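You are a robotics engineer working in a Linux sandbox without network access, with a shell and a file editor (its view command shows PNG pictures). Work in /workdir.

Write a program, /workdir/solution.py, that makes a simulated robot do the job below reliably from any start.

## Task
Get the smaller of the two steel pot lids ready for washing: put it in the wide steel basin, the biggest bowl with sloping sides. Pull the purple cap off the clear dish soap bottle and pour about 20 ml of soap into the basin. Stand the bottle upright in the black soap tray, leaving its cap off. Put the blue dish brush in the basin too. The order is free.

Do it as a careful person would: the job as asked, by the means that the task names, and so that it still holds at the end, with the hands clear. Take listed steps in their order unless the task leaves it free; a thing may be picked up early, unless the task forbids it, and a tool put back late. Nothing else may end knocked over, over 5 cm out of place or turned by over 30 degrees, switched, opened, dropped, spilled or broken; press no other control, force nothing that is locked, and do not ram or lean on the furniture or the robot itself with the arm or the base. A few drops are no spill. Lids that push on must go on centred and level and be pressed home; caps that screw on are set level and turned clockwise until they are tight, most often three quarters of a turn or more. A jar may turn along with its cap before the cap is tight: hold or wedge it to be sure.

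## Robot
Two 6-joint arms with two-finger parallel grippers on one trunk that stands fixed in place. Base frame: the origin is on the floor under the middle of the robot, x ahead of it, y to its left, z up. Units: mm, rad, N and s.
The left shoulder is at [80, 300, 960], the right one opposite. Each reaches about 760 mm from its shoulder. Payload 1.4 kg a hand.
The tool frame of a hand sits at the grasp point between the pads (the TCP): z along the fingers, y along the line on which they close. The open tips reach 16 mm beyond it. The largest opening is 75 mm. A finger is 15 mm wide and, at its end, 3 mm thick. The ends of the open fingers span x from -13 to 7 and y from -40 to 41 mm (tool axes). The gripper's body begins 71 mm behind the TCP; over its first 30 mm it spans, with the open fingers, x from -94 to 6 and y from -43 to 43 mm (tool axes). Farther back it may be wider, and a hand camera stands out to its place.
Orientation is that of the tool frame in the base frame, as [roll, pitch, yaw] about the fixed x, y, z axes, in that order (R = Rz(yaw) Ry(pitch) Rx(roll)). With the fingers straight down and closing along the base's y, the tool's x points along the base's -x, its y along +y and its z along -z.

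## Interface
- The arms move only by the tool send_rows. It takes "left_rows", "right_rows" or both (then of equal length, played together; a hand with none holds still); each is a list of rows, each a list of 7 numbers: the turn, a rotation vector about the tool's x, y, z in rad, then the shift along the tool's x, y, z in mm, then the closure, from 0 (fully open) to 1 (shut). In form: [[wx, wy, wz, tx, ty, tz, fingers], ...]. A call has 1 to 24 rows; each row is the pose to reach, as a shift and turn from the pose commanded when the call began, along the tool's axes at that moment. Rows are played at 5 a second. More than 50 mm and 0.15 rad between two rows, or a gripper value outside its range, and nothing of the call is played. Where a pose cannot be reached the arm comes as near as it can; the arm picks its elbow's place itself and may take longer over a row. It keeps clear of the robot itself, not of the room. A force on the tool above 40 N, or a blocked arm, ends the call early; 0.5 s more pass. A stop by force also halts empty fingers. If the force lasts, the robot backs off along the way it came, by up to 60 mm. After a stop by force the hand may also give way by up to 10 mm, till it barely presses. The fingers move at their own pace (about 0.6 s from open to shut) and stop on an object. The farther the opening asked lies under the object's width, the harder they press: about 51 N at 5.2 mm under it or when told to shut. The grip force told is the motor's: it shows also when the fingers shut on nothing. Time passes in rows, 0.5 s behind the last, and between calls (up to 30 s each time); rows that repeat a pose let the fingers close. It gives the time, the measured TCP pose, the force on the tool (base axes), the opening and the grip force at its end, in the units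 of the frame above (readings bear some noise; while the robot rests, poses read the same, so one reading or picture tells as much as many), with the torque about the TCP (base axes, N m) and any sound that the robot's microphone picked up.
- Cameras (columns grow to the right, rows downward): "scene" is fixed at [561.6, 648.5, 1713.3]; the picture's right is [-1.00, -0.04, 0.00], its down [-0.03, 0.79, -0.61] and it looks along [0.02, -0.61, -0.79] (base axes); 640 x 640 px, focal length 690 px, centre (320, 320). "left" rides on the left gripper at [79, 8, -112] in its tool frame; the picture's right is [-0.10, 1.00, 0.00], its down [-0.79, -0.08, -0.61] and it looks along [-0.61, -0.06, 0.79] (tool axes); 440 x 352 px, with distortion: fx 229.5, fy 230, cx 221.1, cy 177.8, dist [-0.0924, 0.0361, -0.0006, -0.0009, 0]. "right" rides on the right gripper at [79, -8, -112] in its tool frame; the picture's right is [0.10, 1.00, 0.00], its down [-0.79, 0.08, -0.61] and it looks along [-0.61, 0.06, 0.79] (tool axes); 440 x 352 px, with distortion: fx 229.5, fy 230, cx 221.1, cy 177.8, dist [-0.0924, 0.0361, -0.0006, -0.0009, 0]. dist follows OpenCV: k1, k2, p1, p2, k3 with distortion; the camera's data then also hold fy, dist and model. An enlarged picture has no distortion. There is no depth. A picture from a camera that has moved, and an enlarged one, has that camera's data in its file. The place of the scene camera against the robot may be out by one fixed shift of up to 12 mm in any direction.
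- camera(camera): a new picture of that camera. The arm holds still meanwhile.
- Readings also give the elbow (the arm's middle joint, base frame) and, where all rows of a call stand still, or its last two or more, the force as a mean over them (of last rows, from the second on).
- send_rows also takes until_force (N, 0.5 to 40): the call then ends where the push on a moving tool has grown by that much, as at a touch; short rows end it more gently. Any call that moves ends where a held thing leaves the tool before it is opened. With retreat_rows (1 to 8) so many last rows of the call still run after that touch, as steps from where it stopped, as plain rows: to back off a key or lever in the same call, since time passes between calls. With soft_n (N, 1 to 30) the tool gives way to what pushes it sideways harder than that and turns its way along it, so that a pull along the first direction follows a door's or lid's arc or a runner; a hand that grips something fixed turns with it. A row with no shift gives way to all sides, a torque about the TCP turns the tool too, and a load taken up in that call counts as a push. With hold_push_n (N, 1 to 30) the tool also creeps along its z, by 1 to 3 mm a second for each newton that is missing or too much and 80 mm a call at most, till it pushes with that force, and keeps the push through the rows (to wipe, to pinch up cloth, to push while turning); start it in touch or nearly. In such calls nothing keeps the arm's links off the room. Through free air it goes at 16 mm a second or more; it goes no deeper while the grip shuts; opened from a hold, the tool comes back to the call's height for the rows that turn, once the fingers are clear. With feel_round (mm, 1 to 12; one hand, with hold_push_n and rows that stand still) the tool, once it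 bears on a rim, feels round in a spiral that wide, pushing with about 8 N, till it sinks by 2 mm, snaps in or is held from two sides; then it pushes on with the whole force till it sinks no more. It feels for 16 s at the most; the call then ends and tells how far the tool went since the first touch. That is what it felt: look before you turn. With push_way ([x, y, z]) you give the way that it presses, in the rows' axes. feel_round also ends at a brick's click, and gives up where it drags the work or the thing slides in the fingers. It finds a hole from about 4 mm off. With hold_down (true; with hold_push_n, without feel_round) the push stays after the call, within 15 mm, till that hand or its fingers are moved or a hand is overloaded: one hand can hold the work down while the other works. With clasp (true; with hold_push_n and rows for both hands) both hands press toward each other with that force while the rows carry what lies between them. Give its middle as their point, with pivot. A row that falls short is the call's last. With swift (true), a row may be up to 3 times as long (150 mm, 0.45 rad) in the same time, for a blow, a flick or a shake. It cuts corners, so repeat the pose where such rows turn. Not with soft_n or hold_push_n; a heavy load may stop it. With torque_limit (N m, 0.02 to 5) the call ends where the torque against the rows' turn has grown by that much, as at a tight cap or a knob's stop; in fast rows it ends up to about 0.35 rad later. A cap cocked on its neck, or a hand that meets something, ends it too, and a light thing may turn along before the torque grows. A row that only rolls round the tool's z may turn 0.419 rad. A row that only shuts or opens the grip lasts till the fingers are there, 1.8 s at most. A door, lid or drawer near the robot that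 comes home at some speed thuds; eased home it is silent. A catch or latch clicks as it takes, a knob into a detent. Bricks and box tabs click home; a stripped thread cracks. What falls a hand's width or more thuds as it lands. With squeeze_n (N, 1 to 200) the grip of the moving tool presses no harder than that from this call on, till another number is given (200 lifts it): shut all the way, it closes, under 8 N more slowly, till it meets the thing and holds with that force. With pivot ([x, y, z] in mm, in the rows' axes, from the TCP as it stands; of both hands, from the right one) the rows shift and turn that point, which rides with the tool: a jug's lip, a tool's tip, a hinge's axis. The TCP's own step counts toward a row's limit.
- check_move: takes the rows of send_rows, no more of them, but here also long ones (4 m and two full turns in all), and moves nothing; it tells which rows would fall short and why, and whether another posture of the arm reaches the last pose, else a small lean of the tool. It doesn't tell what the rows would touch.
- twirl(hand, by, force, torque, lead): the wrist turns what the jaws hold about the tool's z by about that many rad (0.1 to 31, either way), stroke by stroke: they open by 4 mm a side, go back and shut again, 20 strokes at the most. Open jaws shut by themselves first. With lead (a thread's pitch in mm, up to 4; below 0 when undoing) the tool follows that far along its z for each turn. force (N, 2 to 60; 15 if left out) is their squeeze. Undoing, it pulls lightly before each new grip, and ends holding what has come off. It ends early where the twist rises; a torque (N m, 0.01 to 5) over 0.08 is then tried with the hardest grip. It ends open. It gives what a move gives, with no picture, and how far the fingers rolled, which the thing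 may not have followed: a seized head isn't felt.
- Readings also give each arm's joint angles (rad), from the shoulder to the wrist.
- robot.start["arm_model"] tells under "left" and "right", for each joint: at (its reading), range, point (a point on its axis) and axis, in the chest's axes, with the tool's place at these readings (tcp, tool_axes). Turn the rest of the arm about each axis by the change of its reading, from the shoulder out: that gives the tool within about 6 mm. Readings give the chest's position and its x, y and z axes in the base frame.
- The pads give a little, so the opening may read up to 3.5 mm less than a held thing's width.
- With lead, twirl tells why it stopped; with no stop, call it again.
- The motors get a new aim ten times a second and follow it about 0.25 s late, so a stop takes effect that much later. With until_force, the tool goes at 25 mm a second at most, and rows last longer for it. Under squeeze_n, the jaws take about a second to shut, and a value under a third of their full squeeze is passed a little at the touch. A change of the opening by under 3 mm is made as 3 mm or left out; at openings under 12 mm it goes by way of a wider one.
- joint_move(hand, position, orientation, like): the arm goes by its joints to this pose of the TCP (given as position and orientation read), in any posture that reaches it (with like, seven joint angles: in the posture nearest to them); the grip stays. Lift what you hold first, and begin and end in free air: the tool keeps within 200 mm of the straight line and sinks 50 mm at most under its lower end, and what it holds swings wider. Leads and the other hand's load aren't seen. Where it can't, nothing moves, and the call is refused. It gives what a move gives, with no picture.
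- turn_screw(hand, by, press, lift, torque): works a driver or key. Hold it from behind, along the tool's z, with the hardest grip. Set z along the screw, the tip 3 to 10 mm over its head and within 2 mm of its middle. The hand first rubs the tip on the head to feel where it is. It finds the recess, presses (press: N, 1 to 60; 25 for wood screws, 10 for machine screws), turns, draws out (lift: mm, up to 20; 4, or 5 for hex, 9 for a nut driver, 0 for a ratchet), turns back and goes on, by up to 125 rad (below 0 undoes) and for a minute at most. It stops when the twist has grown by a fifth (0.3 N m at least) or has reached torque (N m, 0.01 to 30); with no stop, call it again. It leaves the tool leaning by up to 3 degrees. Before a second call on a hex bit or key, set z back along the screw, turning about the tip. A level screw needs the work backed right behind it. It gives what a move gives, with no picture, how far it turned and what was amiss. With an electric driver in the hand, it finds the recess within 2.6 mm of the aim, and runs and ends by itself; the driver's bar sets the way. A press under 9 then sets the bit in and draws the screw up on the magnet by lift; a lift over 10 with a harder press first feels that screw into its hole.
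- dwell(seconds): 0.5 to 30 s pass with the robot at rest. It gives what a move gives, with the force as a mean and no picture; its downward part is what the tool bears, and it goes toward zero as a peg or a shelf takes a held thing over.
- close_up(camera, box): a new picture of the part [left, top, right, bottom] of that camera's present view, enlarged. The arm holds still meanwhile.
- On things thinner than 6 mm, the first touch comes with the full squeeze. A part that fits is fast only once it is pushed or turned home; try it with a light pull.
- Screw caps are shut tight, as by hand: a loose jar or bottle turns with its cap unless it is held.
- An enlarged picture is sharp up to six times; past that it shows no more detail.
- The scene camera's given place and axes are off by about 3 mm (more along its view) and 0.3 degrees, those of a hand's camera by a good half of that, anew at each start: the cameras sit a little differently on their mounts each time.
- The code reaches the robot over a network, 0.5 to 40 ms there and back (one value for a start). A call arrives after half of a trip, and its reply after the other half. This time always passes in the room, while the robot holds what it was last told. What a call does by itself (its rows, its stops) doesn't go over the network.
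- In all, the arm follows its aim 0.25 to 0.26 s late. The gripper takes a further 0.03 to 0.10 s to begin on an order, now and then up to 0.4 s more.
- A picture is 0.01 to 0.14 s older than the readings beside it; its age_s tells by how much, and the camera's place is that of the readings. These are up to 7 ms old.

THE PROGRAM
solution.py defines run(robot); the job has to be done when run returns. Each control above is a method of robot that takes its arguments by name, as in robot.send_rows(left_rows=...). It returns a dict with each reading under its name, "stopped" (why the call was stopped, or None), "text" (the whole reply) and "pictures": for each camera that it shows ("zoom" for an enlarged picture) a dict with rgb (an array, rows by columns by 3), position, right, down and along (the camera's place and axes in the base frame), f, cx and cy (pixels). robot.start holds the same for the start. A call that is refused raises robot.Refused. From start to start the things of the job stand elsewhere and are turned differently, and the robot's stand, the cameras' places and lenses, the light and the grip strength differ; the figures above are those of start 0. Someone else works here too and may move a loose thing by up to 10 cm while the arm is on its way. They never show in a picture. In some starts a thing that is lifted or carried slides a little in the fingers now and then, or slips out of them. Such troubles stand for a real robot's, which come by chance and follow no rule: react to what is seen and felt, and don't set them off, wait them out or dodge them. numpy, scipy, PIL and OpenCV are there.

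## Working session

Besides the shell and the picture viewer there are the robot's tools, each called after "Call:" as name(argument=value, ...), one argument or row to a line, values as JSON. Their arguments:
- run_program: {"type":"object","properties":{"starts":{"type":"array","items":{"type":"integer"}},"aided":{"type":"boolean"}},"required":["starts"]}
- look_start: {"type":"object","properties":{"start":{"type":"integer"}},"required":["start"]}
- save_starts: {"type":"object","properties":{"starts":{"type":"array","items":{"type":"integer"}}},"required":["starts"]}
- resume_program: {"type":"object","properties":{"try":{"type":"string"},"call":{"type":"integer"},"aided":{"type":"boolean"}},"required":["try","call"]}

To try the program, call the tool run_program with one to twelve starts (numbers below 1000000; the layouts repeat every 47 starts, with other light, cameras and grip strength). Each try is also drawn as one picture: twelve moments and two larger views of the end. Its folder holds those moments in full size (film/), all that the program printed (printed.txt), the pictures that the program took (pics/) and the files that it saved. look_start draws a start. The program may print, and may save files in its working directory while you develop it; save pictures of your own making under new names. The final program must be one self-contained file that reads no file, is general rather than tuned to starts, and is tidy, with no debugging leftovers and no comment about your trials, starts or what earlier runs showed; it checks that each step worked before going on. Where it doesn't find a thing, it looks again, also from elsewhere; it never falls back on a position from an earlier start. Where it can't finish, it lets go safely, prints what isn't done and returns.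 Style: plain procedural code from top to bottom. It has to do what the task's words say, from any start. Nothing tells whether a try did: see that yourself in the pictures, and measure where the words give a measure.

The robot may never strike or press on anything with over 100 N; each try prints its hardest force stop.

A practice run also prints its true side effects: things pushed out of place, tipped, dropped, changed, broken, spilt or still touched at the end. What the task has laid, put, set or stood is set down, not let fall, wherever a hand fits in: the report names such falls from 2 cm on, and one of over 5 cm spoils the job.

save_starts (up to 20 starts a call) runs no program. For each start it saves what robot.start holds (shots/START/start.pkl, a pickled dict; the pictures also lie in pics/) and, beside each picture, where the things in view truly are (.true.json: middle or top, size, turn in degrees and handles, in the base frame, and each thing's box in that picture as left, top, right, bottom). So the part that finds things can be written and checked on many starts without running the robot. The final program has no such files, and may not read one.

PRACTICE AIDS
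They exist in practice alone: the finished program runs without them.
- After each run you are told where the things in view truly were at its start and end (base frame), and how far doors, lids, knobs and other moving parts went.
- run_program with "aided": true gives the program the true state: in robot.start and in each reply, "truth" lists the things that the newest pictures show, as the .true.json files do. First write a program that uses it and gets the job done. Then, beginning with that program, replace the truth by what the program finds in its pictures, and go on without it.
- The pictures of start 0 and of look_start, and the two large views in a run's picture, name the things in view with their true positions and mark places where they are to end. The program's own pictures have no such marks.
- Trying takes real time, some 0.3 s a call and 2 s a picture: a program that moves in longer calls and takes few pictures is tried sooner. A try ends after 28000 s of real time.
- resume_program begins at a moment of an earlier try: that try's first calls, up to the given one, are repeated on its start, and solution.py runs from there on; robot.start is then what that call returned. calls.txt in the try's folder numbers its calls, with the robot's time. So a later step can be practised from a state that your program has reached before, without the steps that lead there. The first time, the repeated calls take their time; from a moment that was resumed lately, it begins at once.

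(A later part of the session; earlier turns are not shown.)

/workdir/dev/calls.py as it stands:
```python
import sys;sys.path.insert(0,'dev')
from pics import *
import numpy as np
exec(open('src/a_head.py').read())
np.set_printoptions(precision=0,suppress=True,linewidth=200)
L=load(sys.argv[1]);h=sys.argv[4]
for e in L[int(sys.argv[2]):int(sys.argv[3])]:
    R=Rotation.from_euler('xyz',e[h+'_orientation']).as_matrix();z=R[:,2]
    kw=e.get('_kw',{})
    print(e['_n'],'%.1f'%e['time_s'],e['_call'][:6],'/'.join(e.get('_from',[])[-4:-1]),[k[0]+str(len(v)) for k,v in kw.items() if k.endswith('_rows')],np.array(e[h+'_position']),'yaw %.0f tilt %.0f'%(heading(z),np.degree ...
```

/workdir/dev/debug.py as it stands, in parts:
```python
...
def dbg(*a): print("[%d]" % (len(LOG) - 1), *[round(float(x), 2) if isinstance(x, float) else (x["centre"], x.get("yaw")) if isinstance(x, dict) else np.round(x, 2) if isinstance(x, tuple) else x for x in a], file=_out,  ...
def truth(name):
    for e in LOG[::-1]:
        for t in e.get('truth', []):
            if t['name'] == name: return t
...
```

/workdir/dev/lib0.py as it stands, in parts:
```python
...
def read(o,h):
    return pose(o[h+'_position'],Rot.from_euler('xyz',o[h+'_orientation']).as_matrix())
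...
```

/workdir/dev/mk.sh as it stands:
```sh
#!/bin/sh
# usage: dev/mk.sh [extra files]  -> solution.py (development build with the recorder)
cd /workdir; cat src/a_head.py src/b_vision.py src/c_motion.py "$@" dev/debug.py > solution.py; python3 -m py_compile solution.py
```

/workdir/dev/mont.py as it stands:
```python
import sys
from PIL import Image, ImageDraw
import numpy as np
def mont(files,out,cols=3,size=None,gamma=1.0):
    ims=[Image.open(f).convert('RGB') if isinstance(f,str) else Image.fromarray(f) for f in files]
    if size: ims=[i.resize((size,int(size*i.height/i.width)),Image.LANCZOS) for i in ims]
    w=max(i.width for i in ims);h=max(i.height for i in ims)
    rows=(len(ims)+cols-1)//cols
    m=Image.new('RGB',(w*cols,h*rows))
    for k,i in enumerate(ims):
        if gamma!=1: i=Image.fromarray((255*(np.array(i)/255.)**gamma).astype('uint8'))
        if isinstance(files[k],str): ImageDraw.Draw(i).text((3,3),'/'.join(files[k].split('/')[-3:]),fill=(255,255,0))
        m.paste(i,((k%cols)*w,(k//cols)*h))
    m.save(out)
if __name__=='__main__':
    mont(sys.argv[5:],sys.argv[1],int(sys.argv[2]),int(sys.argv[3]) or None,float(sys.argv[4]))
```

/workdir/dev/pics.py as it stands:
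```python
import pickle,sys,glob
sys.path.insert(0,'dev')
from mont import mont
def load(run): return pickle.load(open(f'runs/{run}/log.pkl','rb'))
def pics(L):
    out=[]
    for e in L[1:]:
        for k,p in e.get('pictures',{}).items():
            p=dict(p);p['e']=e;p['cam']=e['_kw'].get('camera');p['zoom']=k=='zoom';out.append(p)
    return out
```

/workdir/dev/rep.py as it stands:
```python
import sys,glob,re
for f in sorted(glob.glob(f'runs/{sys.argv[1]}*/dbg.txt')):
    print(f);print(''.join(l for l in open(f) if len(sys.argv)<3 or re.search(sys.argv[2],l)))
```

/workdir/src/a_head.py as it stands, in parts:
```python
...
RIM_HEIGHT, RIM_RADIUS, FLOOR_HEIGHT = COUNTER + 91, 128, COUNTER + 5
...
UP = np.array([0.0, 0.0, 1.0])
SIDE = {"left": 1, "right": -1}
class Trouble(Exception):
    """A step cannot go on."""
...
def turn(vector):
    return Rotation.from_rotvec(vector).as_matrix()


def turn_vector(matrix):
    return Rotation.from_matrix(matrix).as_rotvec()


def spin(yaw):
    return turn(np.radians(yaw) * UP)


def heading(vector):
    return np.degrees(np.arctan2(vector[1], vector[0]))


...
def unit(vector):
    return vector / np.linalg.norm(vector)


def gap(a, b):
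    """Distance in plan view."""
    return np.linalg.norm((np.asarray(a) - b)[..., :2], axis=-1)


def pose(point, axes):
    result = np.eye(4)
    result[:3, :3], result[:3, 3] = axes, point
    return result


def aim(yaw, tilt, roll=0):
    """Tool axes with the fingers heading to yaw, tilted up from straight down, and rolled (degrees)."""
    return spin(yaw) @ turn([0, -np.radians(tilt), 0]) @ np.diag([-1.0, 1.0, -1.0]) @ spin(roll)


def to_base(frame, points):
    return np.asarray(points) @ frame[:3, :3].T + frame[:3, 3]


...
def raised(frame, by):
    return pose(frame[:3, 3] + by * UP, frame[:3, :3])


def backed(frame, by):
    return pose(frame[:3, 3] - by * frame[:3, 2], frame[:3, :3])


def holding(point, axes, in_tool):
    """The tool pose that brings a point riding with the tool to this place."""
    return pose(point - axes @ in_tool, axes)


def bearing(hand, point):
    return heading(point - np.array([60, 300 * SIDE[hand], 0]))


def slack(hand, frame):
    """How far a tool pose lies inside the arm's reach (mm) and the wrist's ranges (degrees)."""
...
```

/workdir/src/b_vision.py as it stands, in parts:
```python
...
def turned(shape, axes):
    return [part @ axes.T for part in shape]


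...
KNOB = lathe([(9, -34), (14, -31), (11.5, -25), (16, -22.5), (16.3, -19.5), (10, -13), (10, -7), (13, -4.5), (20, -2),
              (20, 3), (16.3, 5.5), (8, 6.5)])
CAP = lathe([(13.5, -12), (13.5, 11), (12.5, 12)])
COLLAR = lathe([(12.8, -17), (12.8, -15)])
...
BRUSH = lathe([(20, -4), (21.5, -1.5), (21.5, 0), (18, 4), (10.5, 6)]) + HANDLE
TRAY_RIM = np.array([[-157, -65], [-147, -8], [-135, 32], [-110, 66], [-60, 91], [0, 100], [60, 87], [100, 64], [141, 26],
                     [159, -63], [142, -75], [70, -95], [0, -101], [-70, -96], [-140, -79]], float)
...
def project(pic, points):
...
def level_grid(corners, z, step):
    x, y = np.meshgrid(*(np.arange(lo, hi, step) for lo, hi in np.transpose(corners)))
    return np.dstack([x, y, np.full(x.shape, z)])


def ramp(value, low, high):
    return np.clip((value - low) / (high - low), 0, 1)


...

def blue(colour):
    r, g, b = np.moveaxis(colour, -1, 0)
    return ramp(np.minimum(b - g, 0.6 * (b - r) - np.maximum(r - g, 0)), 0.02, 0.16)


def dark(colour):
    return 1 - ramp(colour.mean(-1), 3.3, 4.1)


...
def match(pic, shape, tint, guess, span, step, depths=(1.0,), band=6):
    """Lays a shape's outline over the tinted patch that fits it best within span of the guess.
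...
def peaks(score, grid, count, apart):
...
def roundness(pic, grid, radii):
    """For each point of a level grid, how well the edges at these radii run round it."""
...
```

```bash
cd /workdir; cp -r src src_old1; python3 - <<'E'
s=open('src/b_vision.py').read()
a=s.index('def blue(');b=s.index('def dark(')
s=s[:a]+'''def blue(colour, least=0.12):
    r, g, b = np.moveaxis(colour, -1, 0)
    return ramp(np.minimum(b - g, 0.6 * (b - r) - np.maximum(r - g, 0)), least, 0.12 + 1.6 * least)


def bluish(colour):
    """Blue, taking in the pale sheen that it has from close by."""
    return blue(colour, 0.01)


'''+s[b:]
open('src/b_vision.py','w').write(s)
E
cat > src/c_motion.py <<'E'


# ---------------------------------------------------------------- the arms

def tool(bot, hand):
    return pose(bot.now[hand + "_position"], Rotation.from_euler("xyz", bot.now[hand + "_orientation"]).as_matrix())


def opening(bot, hand):
    return bot.now[hand + "_gripper_width"]


def check_loads(bot):
    for hand, load in bot.loads.items():
        if abs(opening(bot, hand) - load.width) > 6:
            raise Trouble(f"the {load.name} has slipped")


def play(bot, steps, **options):
    """Plays, for each hand named, turns and shifts given in the tool's axes."""
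    rows = {hand + "_rows": [[*map(float, step), bot.closure[hand]] for step in steps[hand]] for hand in steps}
    bot.now = bot.robot.send_rows(**rows, **options)
    if bot.now["stopped"]:
        raise Trouble(bot.now["stopped"])
    check_loads(bot)


def move(bot, hand, goal, pace=35):
    """Goes to a pose along a straight line, by at most pace mm a row."""
    for _ in range(6):
        way = np.linalg.inv(tool(bot, hand)) @ goal
        whole = np.r_[turn_vector(way[:3, :3]), way[:3, 3]]
        count = int(max(np.linalg.norm(whole[:3]) * 300, np.linalg.norm(whole[3:])) / pace) + 1
        play(bot, {hand: [whole * k / count for k in range(1, min(count, 24) + 1)]})
        if "out of reach" in bot.now["text"]: dbg("OUT OF REACH", hand, goal[:3, 3], slack(hand, goal), miss(bot, hand, goal))
        if count <= 24:
            return


def miss(bot, hand, goal):
    """How far the tool is from a pose, in mm; a degree counts as 2 mm."""
    way = np.linalg.inv(tool(bot, hand)) @ goal
    return max(np.linalg.norm(way[:3, 3]), 2 * np.degrees(np.linalg.norm(turn_vector(way[:3, :3]))))


def reach(bot, hand, goal, within=4, pace=35):
    """Goes to a pose and makes up for what the soft joints fall short."""
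    for _ in range(4):
        move(bot, hand, goal, pace)
        if miss(bot, hand, goal) < within:
            return
    dbg("short", hand, miss(bot, hand, goal))
    if miss(bot, hand, goal) > within + 15:
        raise Trouble(f"the {hand} hand does not get to its place")


def shift(bot, hand, by, pace=35):
    move(bot, hand, pose(tool(bot, hand)[:3, 3] + by, tool(bot, hand)[:3, :3]), pace)


def lower(bot, hand, lowest):
    """Lets a hand down step by step until it comes to rest; the tool is to be above the height lowest by then."""
    sunk = []
    while len(sunk) < 3 or sum(sunk[-2:]) > 4:
        before = tool(bot, hand)[2, 3]
        if before < lowest:
            raise Trouble(f"there is nothing under the {hand} hand")
        shift(bot, hand, -7 * UP, 3)
        sunk.append(before - tool(bot, hand)[2, 3])
    dbg("lower", tool(bot, hand)[2, 3] - lowest, np.array(sunk))


def open_to(bot, hand, width):
    bot.loads.pop(hand, None)
    bot.closure[hand] = float(1 - width / 75)
    play(bot, {hand: np.zeros((4, 6))}, squeeze_n=200)


def grasp(bot, hand, name, least, most):
    """Shuts a hand on a thing of this width: gently, then fully."""
    bot.closure[hand] = 1.0
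    play(bot, {hand: np.zeros((7, 6))}, squeeze_n=30)
    dbg("grasp", name, opening(bot, hand))
    if not least < opening(bot, hand) < most:
        raise Trouble(f"the {name} is not between the fingers")
    play(bot, {hand: np.zeros((4, 6))}, squeeze_n=200)
    bot.loads[hand] = SimpleNamespace(name=name, width=opening(bot, hand), home=tool(bot, hand))
    return tool(bot, hand)


def park(bot, hand):
    """Draws a hand back from the counter, to where it hides nothing."""
    here = tool(bot, hand)
    if here[2, 3] < 980:
        move(bot, hand, reachable(hand, raised(here, 990 - here[2, 3])))
    move(bot, hand, pose([370, 300 * SIDE[hand], 1030], aim(0, 45)))
E
python3 - <<'E'
s=open('/workdir/src/a_head.py').read()
s+='''

def reachable(hand, frame):
    """A tool pose, with the fingers tilted up by as much as the arm needs to get there."""
    across = unit(np.cross(frame[:3, 2], UP))
    tilted = [pose(frame[:3, 3], turn(np.radians(more) * across) @ frame[:3, :3]) for more in range(35)]
    return next((one for one in tilted if slack(hand, one) > 8), tilted[-1])


def tilt_of(frame):
    return np.degrees(np.arccos(-frame[2, 2]))
'''
open('/workdir/src/a_head.py','w').write(s)
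E
cat > src/d_find.py <<'E'


# ---------------------------------------------------------------- looking for things

# For each thing: how it is found from afar, the least fit that counts, and the hand that may go and look for it.
SPOTTERS = {"basin": (spot_basin, 0.42, "left"), "cap": (spot_cap, 0.55, "right"), "lid": (spot_lid, 0.4, "left"),
            "brush": (spot_brush, 0.6, "right"), "tray": (spot_tray, 0.4, "left")}
# For each thing seen from close by: its shape, tint and size, and the turns to try.
LOOKS = {"cap": (CAP + COLLAR, purple, 20, [0]), "lid": (KNOB, dark, 25, [0]),
         "brush": (BRUSH, bluish, 35, range(-12, 13, 3)),
         "handle": ([part - GRIP_ON_HANDLE for part in BRUSH], bluish, 45, range(-12, 13, 3))}


def picture(bot, camera):
    return bot.robot.camera(camera=camera)["pictures"][camera]


def close_up(bot, camera, point, radius):
    """An enlarged picture of what lies within radius of a point."""
    pic = dict(bot.robot.start["pictures"][camera])
    if camera != "scene":
        moved = tool(bot, camera) @ np.linalg.inv(bot.first[camera])
        pic.update({way: moved[:3, :3] @ pic[way] for way in ("right", "down", "along")}, position=to_base(moved, pic["position"]))
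    size = np.array(pic["rgb"].shape[1::-1])
    half = size / 2 * np.clip(2 * radius * pic["f"] / max((point - pic["position"]) @ pic["along"], 1) / size.min(), 1 / 6, 1)
    middle = np.clip(project(pic, point), half, size - half)
    return bot.robot.close_up(camera=camera, box=[round(edge) for edge in (*(middle - half), *(middle + half))])["pictures"]["zoom"]


def find(bot, name):
    """Finds a thing with the scene camera, else with a hand's camera from above."""
    spot, least, hand = SPOTTERS[name]
    found = spot(picture(bot, "scene"))
    dbg("find", name, found.at, found.yaw, found.fit)
    if found.fit < least:
        for side in (350, 150):
            move(bot, hand, pose([450, side * SIDE[hand], 1130], aim(0, 18)))
            found = max(found, spot(picture(bot, hand)), key=lambda one: one.fit)
            dbg("survey", name, found.at, found.yaw, found.fit)
        park(bot, hand)
    if found.fit < least:
        raise Trouble(f"the {name} is not to be seen")
    return found


def sight(bot, hand, name, guess, span):
    """The pose of a thing as a hand's camera sees it, within span of a guess; its size tells how far it is."""
    shape, tint, size, yaws = LOOKS[name]
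    at, axes = guess[:3, 3], guess[:3, :3]
    pic = close_up(bot, hand, at, size + span)
    depths = 1 + np.clip(1.2 * span / np.linalg.norm(at - pic["position"]), 0.08, 0.3) * np.linspace(-1, 1, 7)
    tries = [(*match(pic, turned(shape, spin(yaw) @ axes), tint, at, span, size / 20, depths, band=4), yaw) for yaw in yaws]
    rough, _, yaw = max(tries, key=lambda one: one[1])
    place, fit = match(pic, turned(shape, spin(yaw) @ axes), tint, rough, 5, size / 45, np.linspace(0.9, 1.1, 9), band=5)
    dbg("sight", name, place, place - at, yaw, fit)
    if fit < 0.48:
        raise Trouble(f"the {name} is not where it was")
    return pose(place, spin(yaw) @ axes)


def home_in(bot, hand, name, thing, grip, backs):
    """Comes up to a thing by stages, and looks at each until it keeps its place. grip is the tool's pose in its frame."""
    for back in backs:
        for _ in range(4):
            reach(bot, hand, backed(thing @ grip, back), 3 + back / 30, 12 + back / 5)
            before, thing = thing, sight(bot, hand, name, thing, 18 + back / 3)
            if np.linalg.norm((thing - before)[:3, 3]) < 5 + back / 6:
                break
    if miss(bot, hand, thing @ grip) > 3:
        reach(bot, hand, thing @ grip, 3, 12)
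    return thing


def check_basin(bot, basin):
    """Makes sure, with a hand over it, that the basin still stands where it was found."""
    grid = level_grid([basin[:2] - 120, basin[:2] + 120], RIM_HEIGHT, 2)
    at, fit = peaks(roundness(picture(bot, "scene"), grid, [RIM_RADIUS - 2, RIM_RADIUS]), grid, 1, 0)[0]
    dbg("check basin", at - basin, fit)
    return at if fit > 0.3 else basin
E
python3 - <<'E'
s=open('/workdir/src/b_vision.py').read()
s=s.replace("TRAY_RIM =","GRIP_ON_NECK, GRIP_ON_HANDLE = np.array([48, 0, 7]), np.array([160, 0, -10])\nTRAY_RIM =",1)
open('/workdir/src/b_vision.py','w').write(s)
E
cat > src/f_lid.py <<'E'


# ---------------------------------------------------------------- the lid

KNOB_IN_HAND = np.array([-4, 0, 4])
FINGERTIPS = np.array([0, 0, 16])
FLATTEST = 60  # with the fingers any flatter, the hand's camera would touch the counter


def knob_in_basin(basin):
    """The lid goes in a little short of the middle, so that the hand's camera stays outside the rim."""
    return np.r_[basin[:2], FLOOR_HEIGHT + 62] - spin(bearing("left", basin)) @ [10, 0, 0]


def drag_lid(bot, knob):
    """Draws the lid nearer with the fingertips on its rim; the camera is rolled aside."""
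    yaw = bearing("left", knob)
    rim = knob + spin(yaw) @ [-72, 0, -40]
    touch = holding(rim, reachable("left", pose(rim, aim(yaw, 48, 70)))[:3, :3], FINGERTIPS)
    open_to(bot, "left", 0)
    reach(bot, "left", reachable("left", raised(touch, 50)), 6)
    reach(bot, "left", raised(touch, 22), 4, 15)
    picture(bot, "left"); picture(bot, "scene")
    lower(bot, "left", touch[2, 3] - 35)
    picture(bot, "left"); picture(bot, "scene")
    for _ in range(4):
        shift(bot, "left", spin(yaw) @ [-20, 0, -6], 7)
        picture(bot, "scene")
        dbg("drag", tool(bot, "left")[:3, 3], bot.now["left_wrist_force"], truth("small steel lid"))
    shift(bot, "left", 70 * UP)
    park(bot, "left")


def take_lid(bot, basin):
    """Grips the lid by its knob and lifts it. Returns the grip's tilt, and the hand's offset from the scene camera."""
    into_basin = reachable("left", pose(knob_in_basin(basin), aim(bearing("left", basin), 40)))
    for _ in range(3):
        seen = find(bot, "lid").at
        yaw = bearing("left", seen)
        reach(bot, "left", reachable("left", pose(seen + spin(yaw) @ [-130, 0, 90], aim(yaw, 42))), 12)
        knob = sight(bot, "left", "lid", pose(seen, spin(yaw)), 100)
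        tilt = tilt_of(reachable("left", pose(knob[:3, 3], aim(yaw, 45))))
        dbg("tilt", tilt, tilt_of(into_basin), truth("small steel lid"))
        if tilt < FLATTEST:
            break
        drag_lid(bot, sight(bot, "left", "lid", knob, 20)[:3, 3])
    else:
        raise Trouble("the lid is out of reach")
    tilt = min(max(tilt + 2, tilt_of(into_basin) + 7), FLATTEST)
    open_to(bot, "left", 75)
    knob = home_in(bot, "left", "lid", knob, holding(np.zeros(3), aim(0, tilt), KNOB_IN_HAND), (75, 35, 0))
    picture(bot, "left")
    grip = grasp(bot, "left", "lid", 33, 42)
    move(bot, "left", raised(backed(grip, 15), 60), 10)
    move(bot, "left", raised(backed(grip, 40), 105), 20)
    picture(bot, "left")
    return tilt, np.clip(knob[:3, 3] - seen, -12, 12)


def put_lid(bot, basin, tilt, offset):
    for _ in range(3):
        yaw, knob = bearing("left", basin), knob_in_basin(basin) + offset
        over = reachable("left", holding(knob + spin(yaw) @ [-10, 0, 105], aim(yaw, tilt), KNOB_IN_HAND))
        reach(bot, "left", over, 6, 25)
        before, basin = basin, check_basin(bot, basin)
        if gap(before, basin) < 8:
            break
    dbg("hover", tilt_of(over) - tilt, truth("small steel lid"), truth("steel basin"))
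    reach(bot, "left", reachable("left", holding(knob + 18 * UP, aim(yaw, tilt - 7), KNOB_IN_HAND)), 6, 12)
    lower(bot, "left", knob[2] - 40)
    picture(bot, "scene"); picture(bot, "left")
    dbg("down", truth("small steel lid"), (truth("small steel lid") or {}).get("tilt"), truth("steel basin"))
    open_to(bot, "left", 70)
    move(bot, "left", over, 15)
    park(bot, "left")
    picture(bot, "scene")
    dbg("left", truth("small steel lid"), (truth("small steel lid") or {}).get("tilt"), truth("steel basin"))


def lid_to_basin(bot):
    basin = find(bot, "basin").at
    put_lid(bot, basin, *take_lid(bot, basin))
E
cat > src/g_brush.py <<'E'


# ---------------------------------------------------------------- the brush

BRUSH_IN_HAND = np.array([-4, 0, 1])
BRUSH_PITCH = 21


def take_brush(bot):
    """Grips the brush by its neck with the right hand and lifts it. Returns its pose in the tool's frame."""
    seen = find(bot, "brush")
    brush = pose(seen.at, spin(seen.yaw))
    reach(bot, "right", brush @ pose([-90, 0, 110], aim(0, 35)), 12)
    brush = sight(bot, "right", "brush", brush, 80)
    tilt = tilt_of(reachable("right", brush @ pose(GRIP_ON_NECK, aim(0, 43)))) + 2
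    open_to(bot, "right", 62)
    brush = home_in(bot, "right", "brush", brush, holding(GRIP_ON_NECK, aim(0, tilt), BRUSH_IN_HAND), (80, 35, 0))
    picture(bot, "right")
    grip = grasp(bot, "right", "brush", 10, 28)
    move(bot, "right", raised(backed(grip, 15), 60), 10)
    move(bot, "right", raised(backed(grip, 60), 110), 20)
    picture(bot, "right")
    return np.linalg.inv(grip) @ brush


def pass_brush(bot, in_right, tilt):
    """The left hand takes the brush by its handle, so that the head points away from it. Returns its pose in that hand."""
    move(bot, "right", pose([500, -130, 1075], spin(45)) @ np.linalg.inv(in_right), 25)
    reach(bot, "right", pose([480, -110, 1030], spin(85)) @ np.linalg.inv(in_right), 8, 25)
    handle = tool(bot, "right") @ in_right @ pose(GRIP_ON_HANDLE, np.eye(3))
    grip = holding(np.zeros(3), aim(180, tilt), BRUSH_IN_HAND)
    open_to(bot, "left", 65)
    reach(bot, "left", handle @ pose([110, 0, 90], aim(180, 45)), 12)
    handle = home_in(bot, "left", "handle", sight(bot, "left", "handle", handle, 60), grip, (70, 30))
    picture(bot, "left"); picture(bot, "scene")
    in_left = np.linalg.inv(grasp(bot, "left", "brush", 17, 32)) @ handle @ pose(-GRIP_ON_HANDLE, np.eye(3))
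    open_to(bot, "right", 70)
    move(bot, "right", backed(tool(bot, "right"), 90), 20)
    park(bot, "right")
    picture(bot, "left"); picture(bot, "scene")
    return in_left


def brush_in_basin(basin):
    """The head lies on the far side of the lid, and the handle passes the knob and rests on the near rim."""
    yaw = bearing("left", basin)
    return pose(np.r_[basin[:2], FLOOR_HEIGHT + 38] + spin(yaw) @ [48, 32, 0], spin(yaw + 180) @ turn([0, -np.radians(BRUSH_PITCH), 0]))


def put_brush(bot, basin, in_left):
    for _ in range(3):
        laid = brush_in_basin(basin)
        level = pose(laid[:3, 3] + 115 * UP, spin(heading(laid[:3, 0])))
        over = reachable("left", level @ np.linalg.inv(in_left))
        reach(bot, "left", over, 8, 25)
        before, basin = basin, check_basin(bot, basin)
        if gap(before, basin) < 8:
            break
    dbg("hover", truth("dish brush"), truth("steel basin"))
    goal = laid @ np.linalg.inv(in_left)
    reach(bot, "left", reachable("left", raised(goal, 28)), 6, 12)
    lower(bot, "left", goal[2, 3] - 40)
    picture(bot, "scene"); picture(bot, "left")
    dbg("down", truth("dish brush"), (truth("dish brush") or {}).get("tilt"), truth("steel basin"))
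    open_to(bot, "left", 60)
    move(bot, "left", raised(backed(tool(bot, "left"), 45), 45), 15)
    park(bot, "left")
    picture(bot, "scene")
    dbg("left", truth("dish brush"), (truth("dish brush") or {}).get("tilt"), truth("steel basin"))


def brush_to_basin(bot):
    basin = find(bot, "basin").at
    over_rim = to_base(raised(brush_in_basin(basin), 28), GRIP_ON_HANDLE)
    tilt = tilt_of(reachable("left", pose(over_rim, aim(bearing("left", basin), 35)))) + BRUSH_PITCH
    dbg("brush tilt", tilt)
    put_brush(bot, basin, pass_brush(bot, take_brush(bot), min(tilt, 64)))
E
cat > dev/x4.py <<'E'


def run(robot):
    bot = SimpleNamespace(robot=robot, now=robot.start, closure={"left": 0.0, "right": 0.0}, loads={})
    bot.first = {hand: tool(bot, hand) for hand in SIDE}
    for hand in SIDE: park(bot, hand)
    lid_to_basin(bot)
    if abs(truth("dish soap bottle")["centre"][0] - truth("dish brush")["centre"][0]) < 40 or 1:
        brush_to_basin(bot)
E
dev/mk.sh src/d_find.py src/f_lid.py src/g_brush.py dev/x4.py
```

```text
(no output)
```

Call:
run_program(
  starts=[33,43],
  aided=true,
)

```text
start 33: the program ran to its end; ended at 83 s after 70 calls; force stops 0; side effects: brush is still touched; picture: runs/020_start33/film.png
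truly, at the start (base frame, mm): small steel lid middle [657.0, 422.0, 887.0], turned -110.0 degrees; steel basin middle [690.0, 60.0, 905.0], turned -180.0 degrees; dish soap bottle middle [708.0, -114.0, 942.0], turned -167.0 degrees; black soap tray top [670.0, -320.0, 863.0], turned 180.0 degrees; dish brush middle [670.0, -180.0, 880.0], turned -180.0 degrees; soap tray middle [675.0, -319.0, 877.0], turned 180.0 degrees; kitchen scale tare button middle [614.0, 625.0, 879.0], slid to -0.0 (shut 0.0, open 2.0); scouring pad middle [696.0, -329.0, 870.0]; bottle cap middle [708.0, -114.0, 1015.0], turned -167.0 degrees; kitchen scale middle [700.0, 680.0, 869.0], turned -90.0 degrees
truly, at the end (base frame, mm): small steel lid middle [688.0, 62.0, 895.0], turned -142.0 degrees; steel basin middle [690.0, 60.0, 905.0], turned 180.0 degrees; dish soap bottle middle [701.0, -91.0, 943.0], turned -172.0 degrees; dish brush middle [490.0, -27.0, 1018.0], turned -96.0 degrees; soap tray middle [675.0, -319.0, 877.0], turned 180.0 degrees; scouring pad middle [696.0, -329.0, 870.0]; teaspoon middle [900.0, -120.0, 867.0], turned -170.0 degrees
truly, parts that move: kitchen scale tare button slides from 0 (shut) to 2 (open) mm: -0 at the start, -0 to -0 on the way, -0 at the end; kettle switch turns from 0 (shut) to 14 (open) degrees: 0 at the start, 0 to 0 on the way, 0 at the end; top drawer slides from 0 (shut) to 515 (open) mm: -0 at the start, -0 to -0 on the way, -0 at the end; second drawer slides from 0 (shut) to 515 (open) mm: 0 at the start, 0 to 0 on the way, 0 at the end
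Traceback (most recent call last):
  File "solution.py", line 736, in run
    try: _run(Spy(robot))
         ~~~~^^^^^^^^^^^^
  File "solution.py", line 703, in run
    brush_to_basin(bot)
    ~~~~~~~~~~~~~~^^^^^
  File "solution.py", line 694, in brush_to_basin
    put_brush(bot, basin, pass_brush(bot, take_brush(bot), min(tilt, 64)))
                          ~~~~~~~~~~^^^^^^^^^^^^^^^^^^^^^^^^^^^^^^^^^^^^^
  File "solution.py", line 650, in pass_brush
    reach(bot, "left", handle @ pose([110, 0, 90], aim(180, 45)), 12)
    ~~~~~^^^^^^^^^^^^^^^^^^^^^^^^^^^^^^^^^^^^^^^^^^^^^^^^^^^^^^^^^^^^
  File "solution.py", line 414, in reach
    raise Trouble(f"the {hand} hand does not get to its place")
<run_path>.Trouble: the left hand does not get to its place

start 43: the program ran to its end; ended at 21 s after 23 calls; force stops 0; side effects: none; picture: runs/020_start43/film.png
truly, at the start (base frame, mm): small steel lid middle [780.0, 374.0, 887.0], turned 159.0 degrees; steel basin middle [690.0, 110.0, 905.0], turned -180.0 degrees; dish soap bottle middle [720.0, -70.0, 942.0], turned -178.0 degrees; black soap tray top [670.0, -270.0, 863.0], turned 180.0 degrees; dish brush middle [670.0, -130.0, 880.0], turned -180.0 degrees; soap tray middle [675.0, -269.0, 877.0], turned 180.0 degrees; scouring pad middle [696.0, -279.0, 870.0]; bottle cap middle [720.0, -70.0, 1015.0], turned -178.0 degrees
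truly, at the end (base frame, mm): small steel lid middle [780.0, 374.0, 887.0], turned 159.0 degrees; steel basin middle [690.0, 110.0, 905.0], turned -180.0 degrees; dish soap bottle middle [720.0, -70.0, 942.0], turned -178.0 degrees; black soap tray top [670.0, -270.0, 863.0], turned 180.0 degrees; dish brush middle [670.0, -130.0, 880.0], turned -180.0 degrees; lentil bowl middle [900.0, 575.0, 880.0], turned 180.0 degrees; soap tray middle [675.0, -269.0, 877.0], turned 180.0 degrees; scouring pad middle [696.0, -279.0, 870.0]; kitchen scale middle [700.0, 730.0, 869.0], turned -90.0 degrees; kettle switch middle [943.0, 693.0, 898.0], turned to 0.0 degrees (shut 0.0, open 14.0); teaspoon middle [895.0, -25.0, 867.0], turned 174.0 degrees; bottle cap middle [720.0, -70.0, 1015.0], turned -178.0 degrees
truly, parts that move: kettle switch turns from 0 (shut) to 14 (open) degrees: 0 at the start, 0 to 0 on the way, 0 at the end
Traceback (most recent call last):
  File "solution.py", line 736, in run
    try: _run(Spy(robot))
         ~~~~^^^^^^^^^^^^
  File "solution.py", line 701, in run
    lid_to_basin(bot)
    ~~~~~~~~~~~~^^^^^
  File "solution.py", line 617, in lid_to_basin
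    put_lid(bot, basin, *take_lid(bot, basin))
                         ~~~~~~~~^^^^^^^^^^^^
  File "solution.py", line 586, in take_lid
    knob = home_in(bot, "left", "lid", knob, holding(np.zeros(3), aim(0, tilt), KNOB_IN_HAND), (75, 35, 0))
  File "solution.py", line 521, in home_in
    reach(bot, hand, backed(thing @ grip, back), 3 + back / 30, 12 + back / 5)
    ~~~~~^^^^^^^^^^^^^^^^^^^^^^^^^^^^^^^^^^^^^^^^^^^^^^^^^^^^^^^^^^^^^^^^^^^^^
  File "solution.py", line 414, in reach
    raise Trouble(f"the {hand} hand does not get to its place")
<run_path>.Trouble: the left hand does not get to its place
```

```bash
cd /workdir; python3 dev/rep.py 020; python3 dev/calls.py 020_start33 64 72 left;  python3 dev/calls.py 020_start43 6 30 left; python3 - <<'E'
import sys;sys.path.insert(0,'dev')
from pics import *
L=load('020_start33')
print([l for l in L[-1]['text'].split('\n') if 'hand' in l or 'clear' in l])
E
```

```text
runs/020_start33/dbg.txt
[5] find basin [702.  74. 951.] 0 0.77
[6] find lid [663.9 434.8 908. ] 0 0.7861635
[8] sight lid [674.  424.4 893.9] [ 10.1 -10.4 -14.1] 0 0.61
[8] tilt 45.0 53.0 ([657.0, 422.0, 887.0], -110.0)
[12] sight lid [665.2 421.  900.8] [-8.9 -3.4  6.9] 0 0.62
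[15] sight lid [662.2 422.  901.9] [-3.   1.1  1.1] 0 0.69
[18] sight lid [665.6 424.8 903.5] [3.3 2.7 1.6] 0 0.65
[21] grasp lid 40.0
[28] check basin [0. 0. 0.] 0.48
[28] hover -0.0 ([678.0, 74.0, 1010.0], -142.0) ([690.0, 60.0, 905.0], -180.0)
[34] lower 33.34 [5.8 7.8 9.6 2.4 0.2]
[36] down ([685.0, 67.0, 899.0], -142.0) 5 ([690.0, 60.0, 905.0], 180.0)
[40] left ([688.0, 62.0, 895.0], -142.0) 4 ([690.0, 60.0, 905.0], 180.0)
[41] find basin [700.  76. 951.] 0 0.73
[41] brush tilt 58.0
[42] find brush [ 592.9 -172.2  885. ] 6.0 0.76
[44] sight brush [ 578.2 -171.4  893.9] [-14.7   0.8   8.9] -6 0.84
[48] sight brush [ 578.4 -178.   892.2] [ 0.2 -6.6 -1.7] 3 0.79
[51] sight brush [ 575.6 -179.4  893.4] [-2.8 -1.5  1.2] -3 0.8
[54] sight brush [ 574.9 -180.9  892.8] [-0.7 -1.5 -0.6] 6 0.72
[59] grasp brush 16.2
[67] OUT OF REACH left [ 504.8  159.4 1111.3] -56.06 43.52
[68] OUT OF REACH left [ 504.8  159.4 1111.3] -56.06 43.52
[69] OUT OF REACH left [ 504.8  159.4 1111.3] -56.06 42.45
[70] OUT OF REACH left [ 504.8  159.4 1111.3] -56.06 41.41
[70] short left 41.41

runs/020_start43/dbg.txt
[1] OUT OF REACH left [393.9 300.6 990. ] -44.8 54.84
[5] find basin [692. 114. 951.] 0 0.87
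[6] find lid [782.1 381.7 908. ] 0 0.74554133
[8] sight lid [746.5 370.3 860.6] [-35.7 -11.4 -47.4] 0 0.56
[8] tilt 54.0 48.0 ([780.0, 374.0, 887.0], 159.0)
[12] sight lid [786.4 369.2 884.1] [39.9 -1.1 23.5] 0 0.67
[15] sight lid [777.4 369.8 888.3] [-8.9  0.6  4.2] 0 0.62
[19] sight lid [783.8 373.1 891. ] [6.3 3.3 2.6] 0 0.68
[20] OUT OF REACH left [778.2 372.5 889.9] -20.68 33.05
[21] OUT OF REACH left [778.2 372.5 889.9] -20.68 29.47
[22] OUT OF REACH left [778.2 372.5 889.9] -20.68 26.44
[23] OUT OF REACH left [778.2 372.5 889.9] -20.68 32.4
[23] short left 32.4

64 73.2 send_r brush_to_basin/pass_brush/move ['r9'] [ 368.  301. 1037.] yaw 0 tilt 46 w 69.7 g 0.0 F [ 1. -0. -0.] 
65 75.6 send_r pass_brush/reach/move ['r9'] [ 368.  301. 1037.] yaw 0 tilt 46 w 69.7 g 0.1 F [ 0. -1.  0.] 
66 77.5 send_r brush_to_basin/pass_brush/open_to ['l4'] [ 367.  301. 1036.] yaw 0 tilt 46 w 64.7 g 0.1 F [ 0. -1.  0.] 
67 80.7 send_r pass_brush/reach/move ['l15'] [ 474.  187. 1097.] yaw -75 tilt 45 w 64.7 g 0.1 F [-6.  0. -5.] 
68 81.4 send_r pass_brush/reach/move ['l3'] [ 474.  187. 1097.] yaw -75 tilt 45 w 64.7 g 0.0 F [-3. -1. -2.] 
69 82.2 send_r pass_brush/reach/move ['l3'] [ 474.  186. 1098.] yaw -75 tilt 46 w 64.7 g 0.1 F [-2.  1. -1.] 
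70 82.9 send_r pass_brush/reach/move ['l3'] [ 475.  185. 1098.] yaw -75 tilt 46 w 64.7 g 0.1 F [0. 1. 1.] 
6 6.8 camera lid_to_basin/take_lid/find [] [ 372.  301. 1029.] yaw -0 tilt 45 w 75.0 g 0.1 F [2. 1. 2.] 
7 10.0 send_r take_lid/reach/move ['l9'] [650. 363. 997.] yaw 6 tilt 43 w 75.0 g 0.0 F [-8. -1. -2.] 
8 10.0 close_ lid_to_basin/take_lid/sight [] [650. 363. 997.] yaw 6 tilt 43 w 75.0 g 0.0 F [-8. -1. -2.] 
9 11.6 send_r lid_to_basin/take_lid/open_to ['l4'] [651. 363. 993.] yaw 6 tilt 42 w 75.0 g 0.0 F [10.  1.  5.] 
10 12.9 send_r home_in/reach/move ['l4'] [679. 367. 909.] yaw 7 tilt 57 w 75.0 g 0.0 F [-7. -1. -0.] 
11 13.7 send_r home_in/reach/move ['l1'] [681. 366. 902.] yaw 7 tilt 56 w 75.0 g 0.1 F [-7.  1. -1.] 
12 13.7 close_ take_lid/home_in/sight [] [681. 366. 902.] yaw 7 tilt 56 w 75.0 g 0.1 F [-7.  1. -1.] 
13 14.8 send_r home_in/reach/move ['l2'] [722. 361. 934.] yaw 6 tilt 57 w 75.0 g 0.1 F [-8. -2. -0.] 
14 15.5 send_r home_in/reach/move ['l1'] [718. 361. 924.] yaw 7 tilt 56 w 75.0 g 0.1 F [3. 0. 1.] 
15 15.5 close_ take_lid/home_in/sight [] [718. 361. 924.] yaw 7 tilt 56 w 75.0 g 0.1 F [3. 0. 1.] 
16 16.6 send_r home_in/reach/move ['l2'] [739. 364. 893.] yaw 6 tilt 54 w 75.0 g 0.2 F [-1. -0. -0.] 
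17 17.3 send_r home_in/reach/move ['l1'] [742. 365. 898.] yaw 7 tilt 56 w 75.0 g 0.0 F [12.  1. -0.] 
18 18.1 send_r home_in/reach/move ['l1'] [746. 366. 909.] yaw 6 tilt 57 w 75.0 g 0.1 F [6. 0. 0.] 
19 18.1 close_ take_lid/home_in/sight [] [746. 366. 909.] yaw 6 tilt 57 w 75.0 g 0.1 F [6. 0. 0.] 
20 19.3 send_r home_in/reach/move ['l4'] [754. 367. 912.] yaw 7 tilt 57 w 75.0 g 0.1 F [3. 0. 1.] 
21 20.0 send_r home_in/reach/move ['l3'] [750. 367. 883.] yaw 6 tilt 54 w 75.0 g 0.0 F [ 7.  1. -3.] 
22 20.8 send_r home_in/reach/move ['l3'] [758. 367. 906.] yaw 7 tilt 57 w 75.0 g 0.0 F [ 2.  0. -1.] 
23 21.5 send_r home_in/reach/move ['l3'] [761. 368. 917.] yaw 7 tilt 58 w 75.0 g 0.0 F [ 2.  0. -1.] 
['left hand out of reach, approached as far as the arm can: row 1 (row 1: joint 4 at its end (1 is at the shoulder); short by 14.0 mm and 0.105 rad)']
```

```bash
cd /workdir; cat > dev/t23.py <<'E'
exec(open('src/a_head.py').read());exec(open('src/b_vision.py').read())
res=[]
for x in (420,440,460):
  for y in (-140,-110,-80,-50):
    for z in (930,960,990,1020):
      for yaw in (70,80,90,100,110):
        B=pose([x,y,z],spin(yaw));sl=[]
        for tr in (45,50):
            G=B@holding(GRIP_ON_NECK,aim(0,tr),np.array([-4,0,1]));sl+=[slack('right',G),slack('right',backed(G,70))]
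        for tl in (56,64):
            G=B@holding(GRIP_ON_HANDLE,aim(180,tl),np.array([-4,0,1]));sl+=[slack('left',backed(G,b)) for b in (0,50,110)]
        res.append((round(min(sl)),x,y,z,yaw,np.round(sl)))
res.sort(key=lambda r:-r[0])
for z in (930,960,990,1020):
    for r in [r for r in res if r[3]==z][:3]: print(r)
E
python3 dev/t23.py
```

```text
(24, 420, -140, 930, 90, array([41., 24., 41., 26., 39., 36., 34., 32., 28., 25.]))
(24, 420, -110, 930, 90, array([45., 28., 42., 31., 37., 35., 29., 29., 26., 24.]))
(24, 440, -110, 930, 90, array([42., 26., 42., 29., 37., 34., 26., 29., 26., 24.]))
(21, 420, -110, 960, 90, array([38., 21., 42., 24., 37., 35., 22., 29., 26., 24.]))
(19, 440, -110, 960, 90, array([35., 19., 40., 22., 37., 34., 20., 29., 26., 22.]))
(17, 420, -140, 960, 90, array([35., 17., 38., 19., 39., 36., 29., 32., 28., 25.]))
(14, 420, -110, 990, 90, array([32., 14., 36., 17., 37., 34., 15., 29., 26., 18.]))
(11, 440, -110, 990, 90, array([29., 11., 33., 15., 37., 32., 13., 29., 26., 16.]))
(9, 420, -140, 990, 90, array([28.,  9., 32., 12., 39., 36., 22., 32., 28., 25.]))
(6, 420, -110, 1020, 90, array([24.,  6., 29., 10., 37., 27.,  8., 29., 26., 11.]))
(2, 440, -110, 1020, 90, array([21.,  2., 26.,  7., 37., 25.,  5., 29., 26.,  9.]))
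(1, 420, -140, 1020, 90, array([21.,  1., 25.,  4., 39., 33., 15., 32., 28., 21.]))
```

```bash
cd /workdir; python3 - <<'E'
s=open('src/a_head.py').read()
s=s.replace("across = unit(np.cross(frame[:3, 2], UP))","across = unit(np.cross(frame[:3, 2] + [0.05, 0, 0], UP))").replace("if slack(hand, one) > 8","if slack(hand, one) > 12")
open('src/a_head.py','w').write(s)
s=open('src/f_lid.py').read()
a=s.index("    for _ in range(3):\n        seen");b=s.index('    picture(bot, "left")\n    grip =')
s=s[:a]+'''    for _ in range(3):
        seen = find(bot, "lid").at
        knob = pose(seen, spin(bearing("left", seen)))
        grip = holding(np.zeros(3), aim(0, 50), KNOB_IN_HAND)
        open_to(bot, "left", 75)
        knob = home_in(bot, "left", "lid", knob, grip, (120, 75))
        tilt = tilt_of(reachable("left", knob @ grip))
        dbg("tilt", tilt, tilt_of(into_basin), truth("small steel lid"))
        if tilt < FLATTEST:
            break
        drag_lid(bot, knob[:3, 3])
    else:
        raise Trouble("the lid is out of reach")
    tilt = min(max(tilt + 1, tilt_of(into_basin) + 6), FLATTEST)
    knob = home_in(bot, "left", "lid", knob, holding(np.zeros(3), aim(0, tilt), KNOB_IN_HAND), (35, 0))
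'''+s[b:]
open('src/f_lid.py','w').write(s)
s=open('src/d_find.py').read()
s=s.replace('''    if miss(bot, hand, thing @ grip) > 3:
        reach(bot, hand, thing @ grip, 3, 12)
''','')
s=s.replace("reach(bot, hand, backed(thing @ grip, back), 3 + back / 30, 12 + back / 5)","reach(bot, hand, reachable(hand, backed(thing @ grip, back), 3), 3 + back / 15, 12 + back / 5)").replace("18 + back / 3)","18 + back / 2)")
open('src/d_find.py','w').write(s)
s=open('src/a_head.py').read()
s=s.replace("def reachable(hand, frame):","def reachable(hand, frame, spare=12):").replace("> 12)","> spare)")
open('src/a_head.py','w').write(s)
s=open('src/g_brush.py').read()
a=s.index('    move(bot, "right", pose([500');b=s.index('    picture(bot, "left"); picture(bot, "scene")\n    in_left')
s=s[:a]+'''    for place, yaw in (([470, -140, 1015], 45), ([430, -105, 995], 85), ([430, -105, 945], 90)):
        move(bot, "right", pose(place, spin(yaw)) @ np.linalg.inv(in_right), 25)
    handle = tool(bot, "right") @ in_right @ pose(GRIP_ON_HANDLE, np.eye(3))
    grip = holding(np.zeros(3), aim(180, tilt), BRUSH_IN_HAND)
    open_to(bot, "left", 65)
    handle = home_in(bot, "left", "handle", handle, grip, (110, 70, 30))
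    reach(bot, "left", handle @ grip, 3, 12)
'''+s[b:]
s=s.replace('''    park(bot, "right")
    picture(bot, "left"); picture(bot, "scene")
''','''    park(bot, "right")
    shift(bot, "left", 65 * UP, 20)
    picture(bot, "left"); picture(bot, "scene")
''')
s=s.replace('''    reach(bot, "right", brush @ pose([-90, 0, 110], aim(0, 35)), 12)
    brush = sight(bot, "right", "brush", brush, 80)
''','').replace("(80, 35, 0))","(130, 75, 35, 0))")
open('src/g_brush.py','w').write(s)
E
dev/mk.sh src/d_find.py src/f_lid.py src/g_brush.py dev/x4.py
```

```text
(no output)
```

Call:
run_program(
  starts=[33,43],
  aided=true,
)

```text
start 33: the program ran to its end; ended at 118 s after 100 calls; force stops 0; side effects: dish soap tipped; picture: runs/021_start33/film.png
truly, at the start (base frame, mm): small steel lid middle [657.0, 422.0, 887.0], turned -110.0 degrees; steel basin middle [690.0, 60.0, 905.0], turned -180.0 degrees; dish soap bottle middle [708.0, -114.0, 942.0], turned -167.0 degrees; black soap tray top [670.0, -320.0, 863.0], turned 180.0 degrees; dish brush middle [670.0, -180.0, 880.0], turned -180.0 degrees; soap tray middle [675.0, -319.0, 877.0], turned 180.0 degrees; kitchen scale tare button middle [614.0, 625.0, 879.0], slid to -0.0 (shut 0.0, open 2.0); scouring pad middle [696.0, -329.0, 870.0]; bottle cap middle [708.0, -114.0, 1015.0], turned -167.0 degrees; kitchen scale middle [700.0, 680.0, 869.0], turned -90.0 degrees
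truly, at the end (base frame, mm): small steel lid middle [681.0, 69.0, 895.0], turned -148.0 degrees; steel basin middle [685.0, 68.0, 905.0], turned 174.0 degrees; dish soap bottle middle [656.0, -208.0, 912.0], turned -179.0 degrees; black soap tray top [670.0, -321.0, 863.0], turned -180.0 degrees; dish brush middle [668.0, 122.0, 936.0], turned -23.0 degrees; bottle cap middle [659.0, -274.0, 943.0], turned -179.0 degrees; soap tray middle [675.0, -320.0, 877.0], turned -180.0 degrees; scouring pad middle [696.0, -330.0, 870.0]; kitchen scale tare button middle [614.0, 625.0, 879.0], slid to -0.0 (shut 0.0, open 2.0)
truly, parts that move: kitchen scale tare button slides from 0 (shut) to 2 (open) mm: -0 at the start, -0 to -0 on the way, -0 at the end; kettle switch turns from 0 (shut) to 14 (open) degrees: 0 at the start, 0 to 0 on the way, 0 at the end; top drawer slides from 0 (shut) to 515 (open) mm: -0 at the start, -0 to -0 on the way, -0 at the end; second drawer slides from 0 (shut) to 515 (open) mm: 0 at the start, 0 to 0 on the way, 0 at the end

start 43: the program ran to its end; ended at 107 s after 118 calls; force stops 0; side effects: none; picture: runs/021_start43/film.png
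truly, at the start (base frame, mm): small steel lid middle [780.0, 374.0, 887.0], turned 159.0 degrees; steel basin middle [690.0, 110.0, 905.0], turned -180.0 degrees; dish soap bottle middle [720.0, -70.0, 942.0], turned -178.0 degrees; black soap tray top [670.0, -270.0, 863.0], turned 180.0 degrees; dish brush middle [670.0, -130.0, 880.0], turned -180.0 degrees; soap tray middle [675.0, -269.0, 877.0], turned 180.0 degrees; scouring pad middle [696.0, -279.0, 870.0]; bottle cap middle [720.0, -70.0, 1015.0], turned -178.0 degrees
truly, at the end (base frame, mm): small steel lid middle [783.0, 375.0, 887.0], turned 159.0 degrees; steel basin middle [690.0, 110.0, 905.0], turned -180.0 degrees; dish soap bottle middle [720.0, -70.0, 942.0], turned -178.0 degrees; black soap tray top [670.0, -270.0, 863.0], turned 180.0 degrees; dish brush middle [670.0, -130.0, 880.0], turned -180.0 degrees; soap tray middle [675.0, -269.0, 877.0], turned 180.0 degrees; scouring pad middle [696.0, -279.0, 870.0]; bottle cap middle [720.0, -70.0, 1015.0], turned -178.0 degrees
truly, parts that move: kettle switch turns from 0 (shut) to 14 (open) degrees: 0 at the start, 0 to 0 on the way, 0 at the end; right low cupboard door turns from 0 (shut) to 108 (open) degrees: 0 at the start, 0 to 0 on the way, 0 at the end
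Traceback (most recent call last):
  File "solution.py", line 733, in run
    try: _run(Spy(robot))
         ~~~~^^^^^^^^^^^^
  File "solution.py", line 698, in run
    lid_to_basin(bot)
    ~~~~~~~~~~~~^^^^^
  File "solution.py", line 615, in lid_to_basin
    put_lid(bot, basin, *take_lid(bot, basin))
                         ~~~~~~~~^^^^^^^^^^^^
  File "solution.py", line 582, in take_lid
    raise Trouble("the lid is out of reach")
<run_path>.Trouble: the lid is out of reach
```

```bash
cd /workdir; python3 dev/rep.py 021_start33 | tail -32;  python3 dev/rep.py 021_start43 | head -20; ls runs/021_start33/pics/*_scene.png runs/021_start33/pics/*_left.png | xargs -n1 basename | tr '\n' ' '; echo;  ls runs/021_start43/pics/*_scene.png runs/021_start43/pics/*_left.png | xargs -n1 basename | head -14| tr '\n' ' '
```

```text
[6] find lid [663.9 434.8 908. ] 0 0.78618056
[9] sight lid [674.5 425.1 896.2] [ 10.5  -9.7 -11.8] 0 0.58
[11] sight lid [676.6 422.6 898.3] [ 2.1 -2.5  2.1] 0 0.52
[11] tilt 50.0 54.0 ([657.0, 422.0, 887.0], -110.0)
[14] sight lid [662.2 421.3 901.9] [-14.3  -1.3   3.6] 0 0.68
[17] sight lid [663.1 424.  903.8] [0.8 2.7 1.9] 0 0.67
[20] sight lid [662.3 424.5 902.7] [-0.8  0.6 -1.2] 0 0.69
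[22] grasp lid 40.6
[29] check basin [0. 0. 0.] 0.45
[29] hover 0.0 ([677.0, 73.0, 1009.0], -142.0) ([690.0, 60.0, 905.0], -180.0)
[35] lower 33.55 [ 2.  10.4 10.1  3.3  0.5]
[37] down ([686.0, 63.0, 897.0], -143.0) 5 ([690.0, 60.0, 905.0], -180.0)
[41] left ([686.0, 63.0, 896.0], -143.0) 4 ([690.0, 60.0, 905.0], -180.0)
[42] find basin [700.  76. 951.] 0 0.68
[42] brush tilt 59.0
[43] find brush [ 592.9 -172.2  885. ] 6.0 0.76
[46] sight brush [ 577.8 -174.1  894.9] [-15.1  -2.    9.9] -6 0.86
[48] sight brush [ 579.1 -174.5  893.4] [ 1.3 -0.3 -1.5] 0 0.83
[50] sight brush [ 576.2 -180.   893.1] [-2.9 -5.5 -0.4] 3 0.75
[54] sight brush [ 574.8 -178.6  893.1] [-1.4  1.4  0. ] 3 0.72
[56] grasp brush 16.2
[66] sight handle [437.9  71.6 940. ] [ 7.2 13.7 -0.2] -6 0.61
[68] sight handle [440.7  63.6 935.7] [ 2.8 -8.  -4.2] 0 0.68
[70] sight handle [437.2  45.8 930. ] [ -3.5 -17.8  -5.7] 0 0.75
[73] sight handle [439.1  51.6 930.5] [1.9 5.8 0.5] 0 0.74
[78] grasp brush 24.6
[88] check basin [0. 2. 0.] 0.32
[88] hover ([663.0, 126.0, 1020.0], -17.0) ([690.0, 60.0, 905.0], -180.0)
[94] lower 44.88 [5.7 6.4 9.8 0.5 1.3]
[96] down ([674.0, 120.0, 943.0], -17.0) 19 ([690.0, 60.0, 905.0], -180.0)
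[100] left ([668.0, 122.0, 936.0], -23.0) 25 ([685.0, 68.0, 905.0], 174.0)

runs/021_start43/dbg.txt
[5] find basin [692. 114. 951.] 0 0.87
[6] find lid [782.1 381.7 908. ] 0 0.74552876
[9] sight lid [753.1 371.8 871.1] [-29.   -9.8 -36.9] 0 0.56
[12] sight lid [769.7 369.2 886.3] [16.6 -2.6 15.2] 0 0.63
[15] sight lid [773.4 369.3 889.6] [3.7 0.1 3.3] 0 0.62
[15] tilt 63.0 49.0 ([780.0, 374.0, 887.0], 159.0)
[27] lower 34.31 [6.3 6.3 7.5 1.8 0.2]
[31] drag [687.6 360.4 857.8] [8.8, 0.7, 1.1] ([781.0, 374.0, 887.0], 159.0)
[33] drag [670.1 359.3 857.1] [7.7, 0.1, 1.1] ([781.0, 374.0, 887.0], 159.0)
[35] drag [652.2 357.9 856.5] [7.0, 1.3, 1.1] ([781.0, 374.0, 887.0], 159.0)
[37] drag [635.6 355.7 856.1] [7.1, 1.3, 1.3] ([781.0, 374.0, 887.0], 159.0)
[41] find lid [783.6 381.8 908. ] 0 0.7407861
[44] sight lid [752.2 371.4 868.7] [-31.4 -10.4 -39.3] 0 0.54
[47] sight lid [772.7 368.3 885.6] [20.5 -3.1 16.9] 0 0.62
[50] sight lid [767.3 368.7 889. ] [-5.4  0.5  3.4] 0 0.6
[52] sight lid [771.9 369.2 886.7] [ 4.6  0.5 -2.3] 0 0.62
[52] tilt 62.0 49.0 ([781.0, 374.0, 887.0], 159.0)
[66] lower 36.39 [-1.9  7.4  7.1  4.7  0.2  0.6]
[70] drag [689.1 358.9 857.3] [8.2, 0.4, 0.9] ([782.0, 374.0, 887.0], 159.0)
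000_left.png 000_scene.png 006_scene.png 007_scene.png 024_left.png 030_left.png 034_scene.png 042_scene.png 043_left.png 048_scene.png 049_scene.png 050_scene.png 089_left.png 090_scene.png 099_left.png 100_scene.png 103_scene.png 111_scene.png 112_left.png 117_scene.png 
000_left.png 000_scene.png 006_scene.png 007_scene.png 024_left.png 025_scene.png 032_left.png 033_scene.png 035_scene.png 037_scene.png 039_scene.png 041_scene.png 045_scene.png 066_left.png xargs: basename: terminated by signal 13
```

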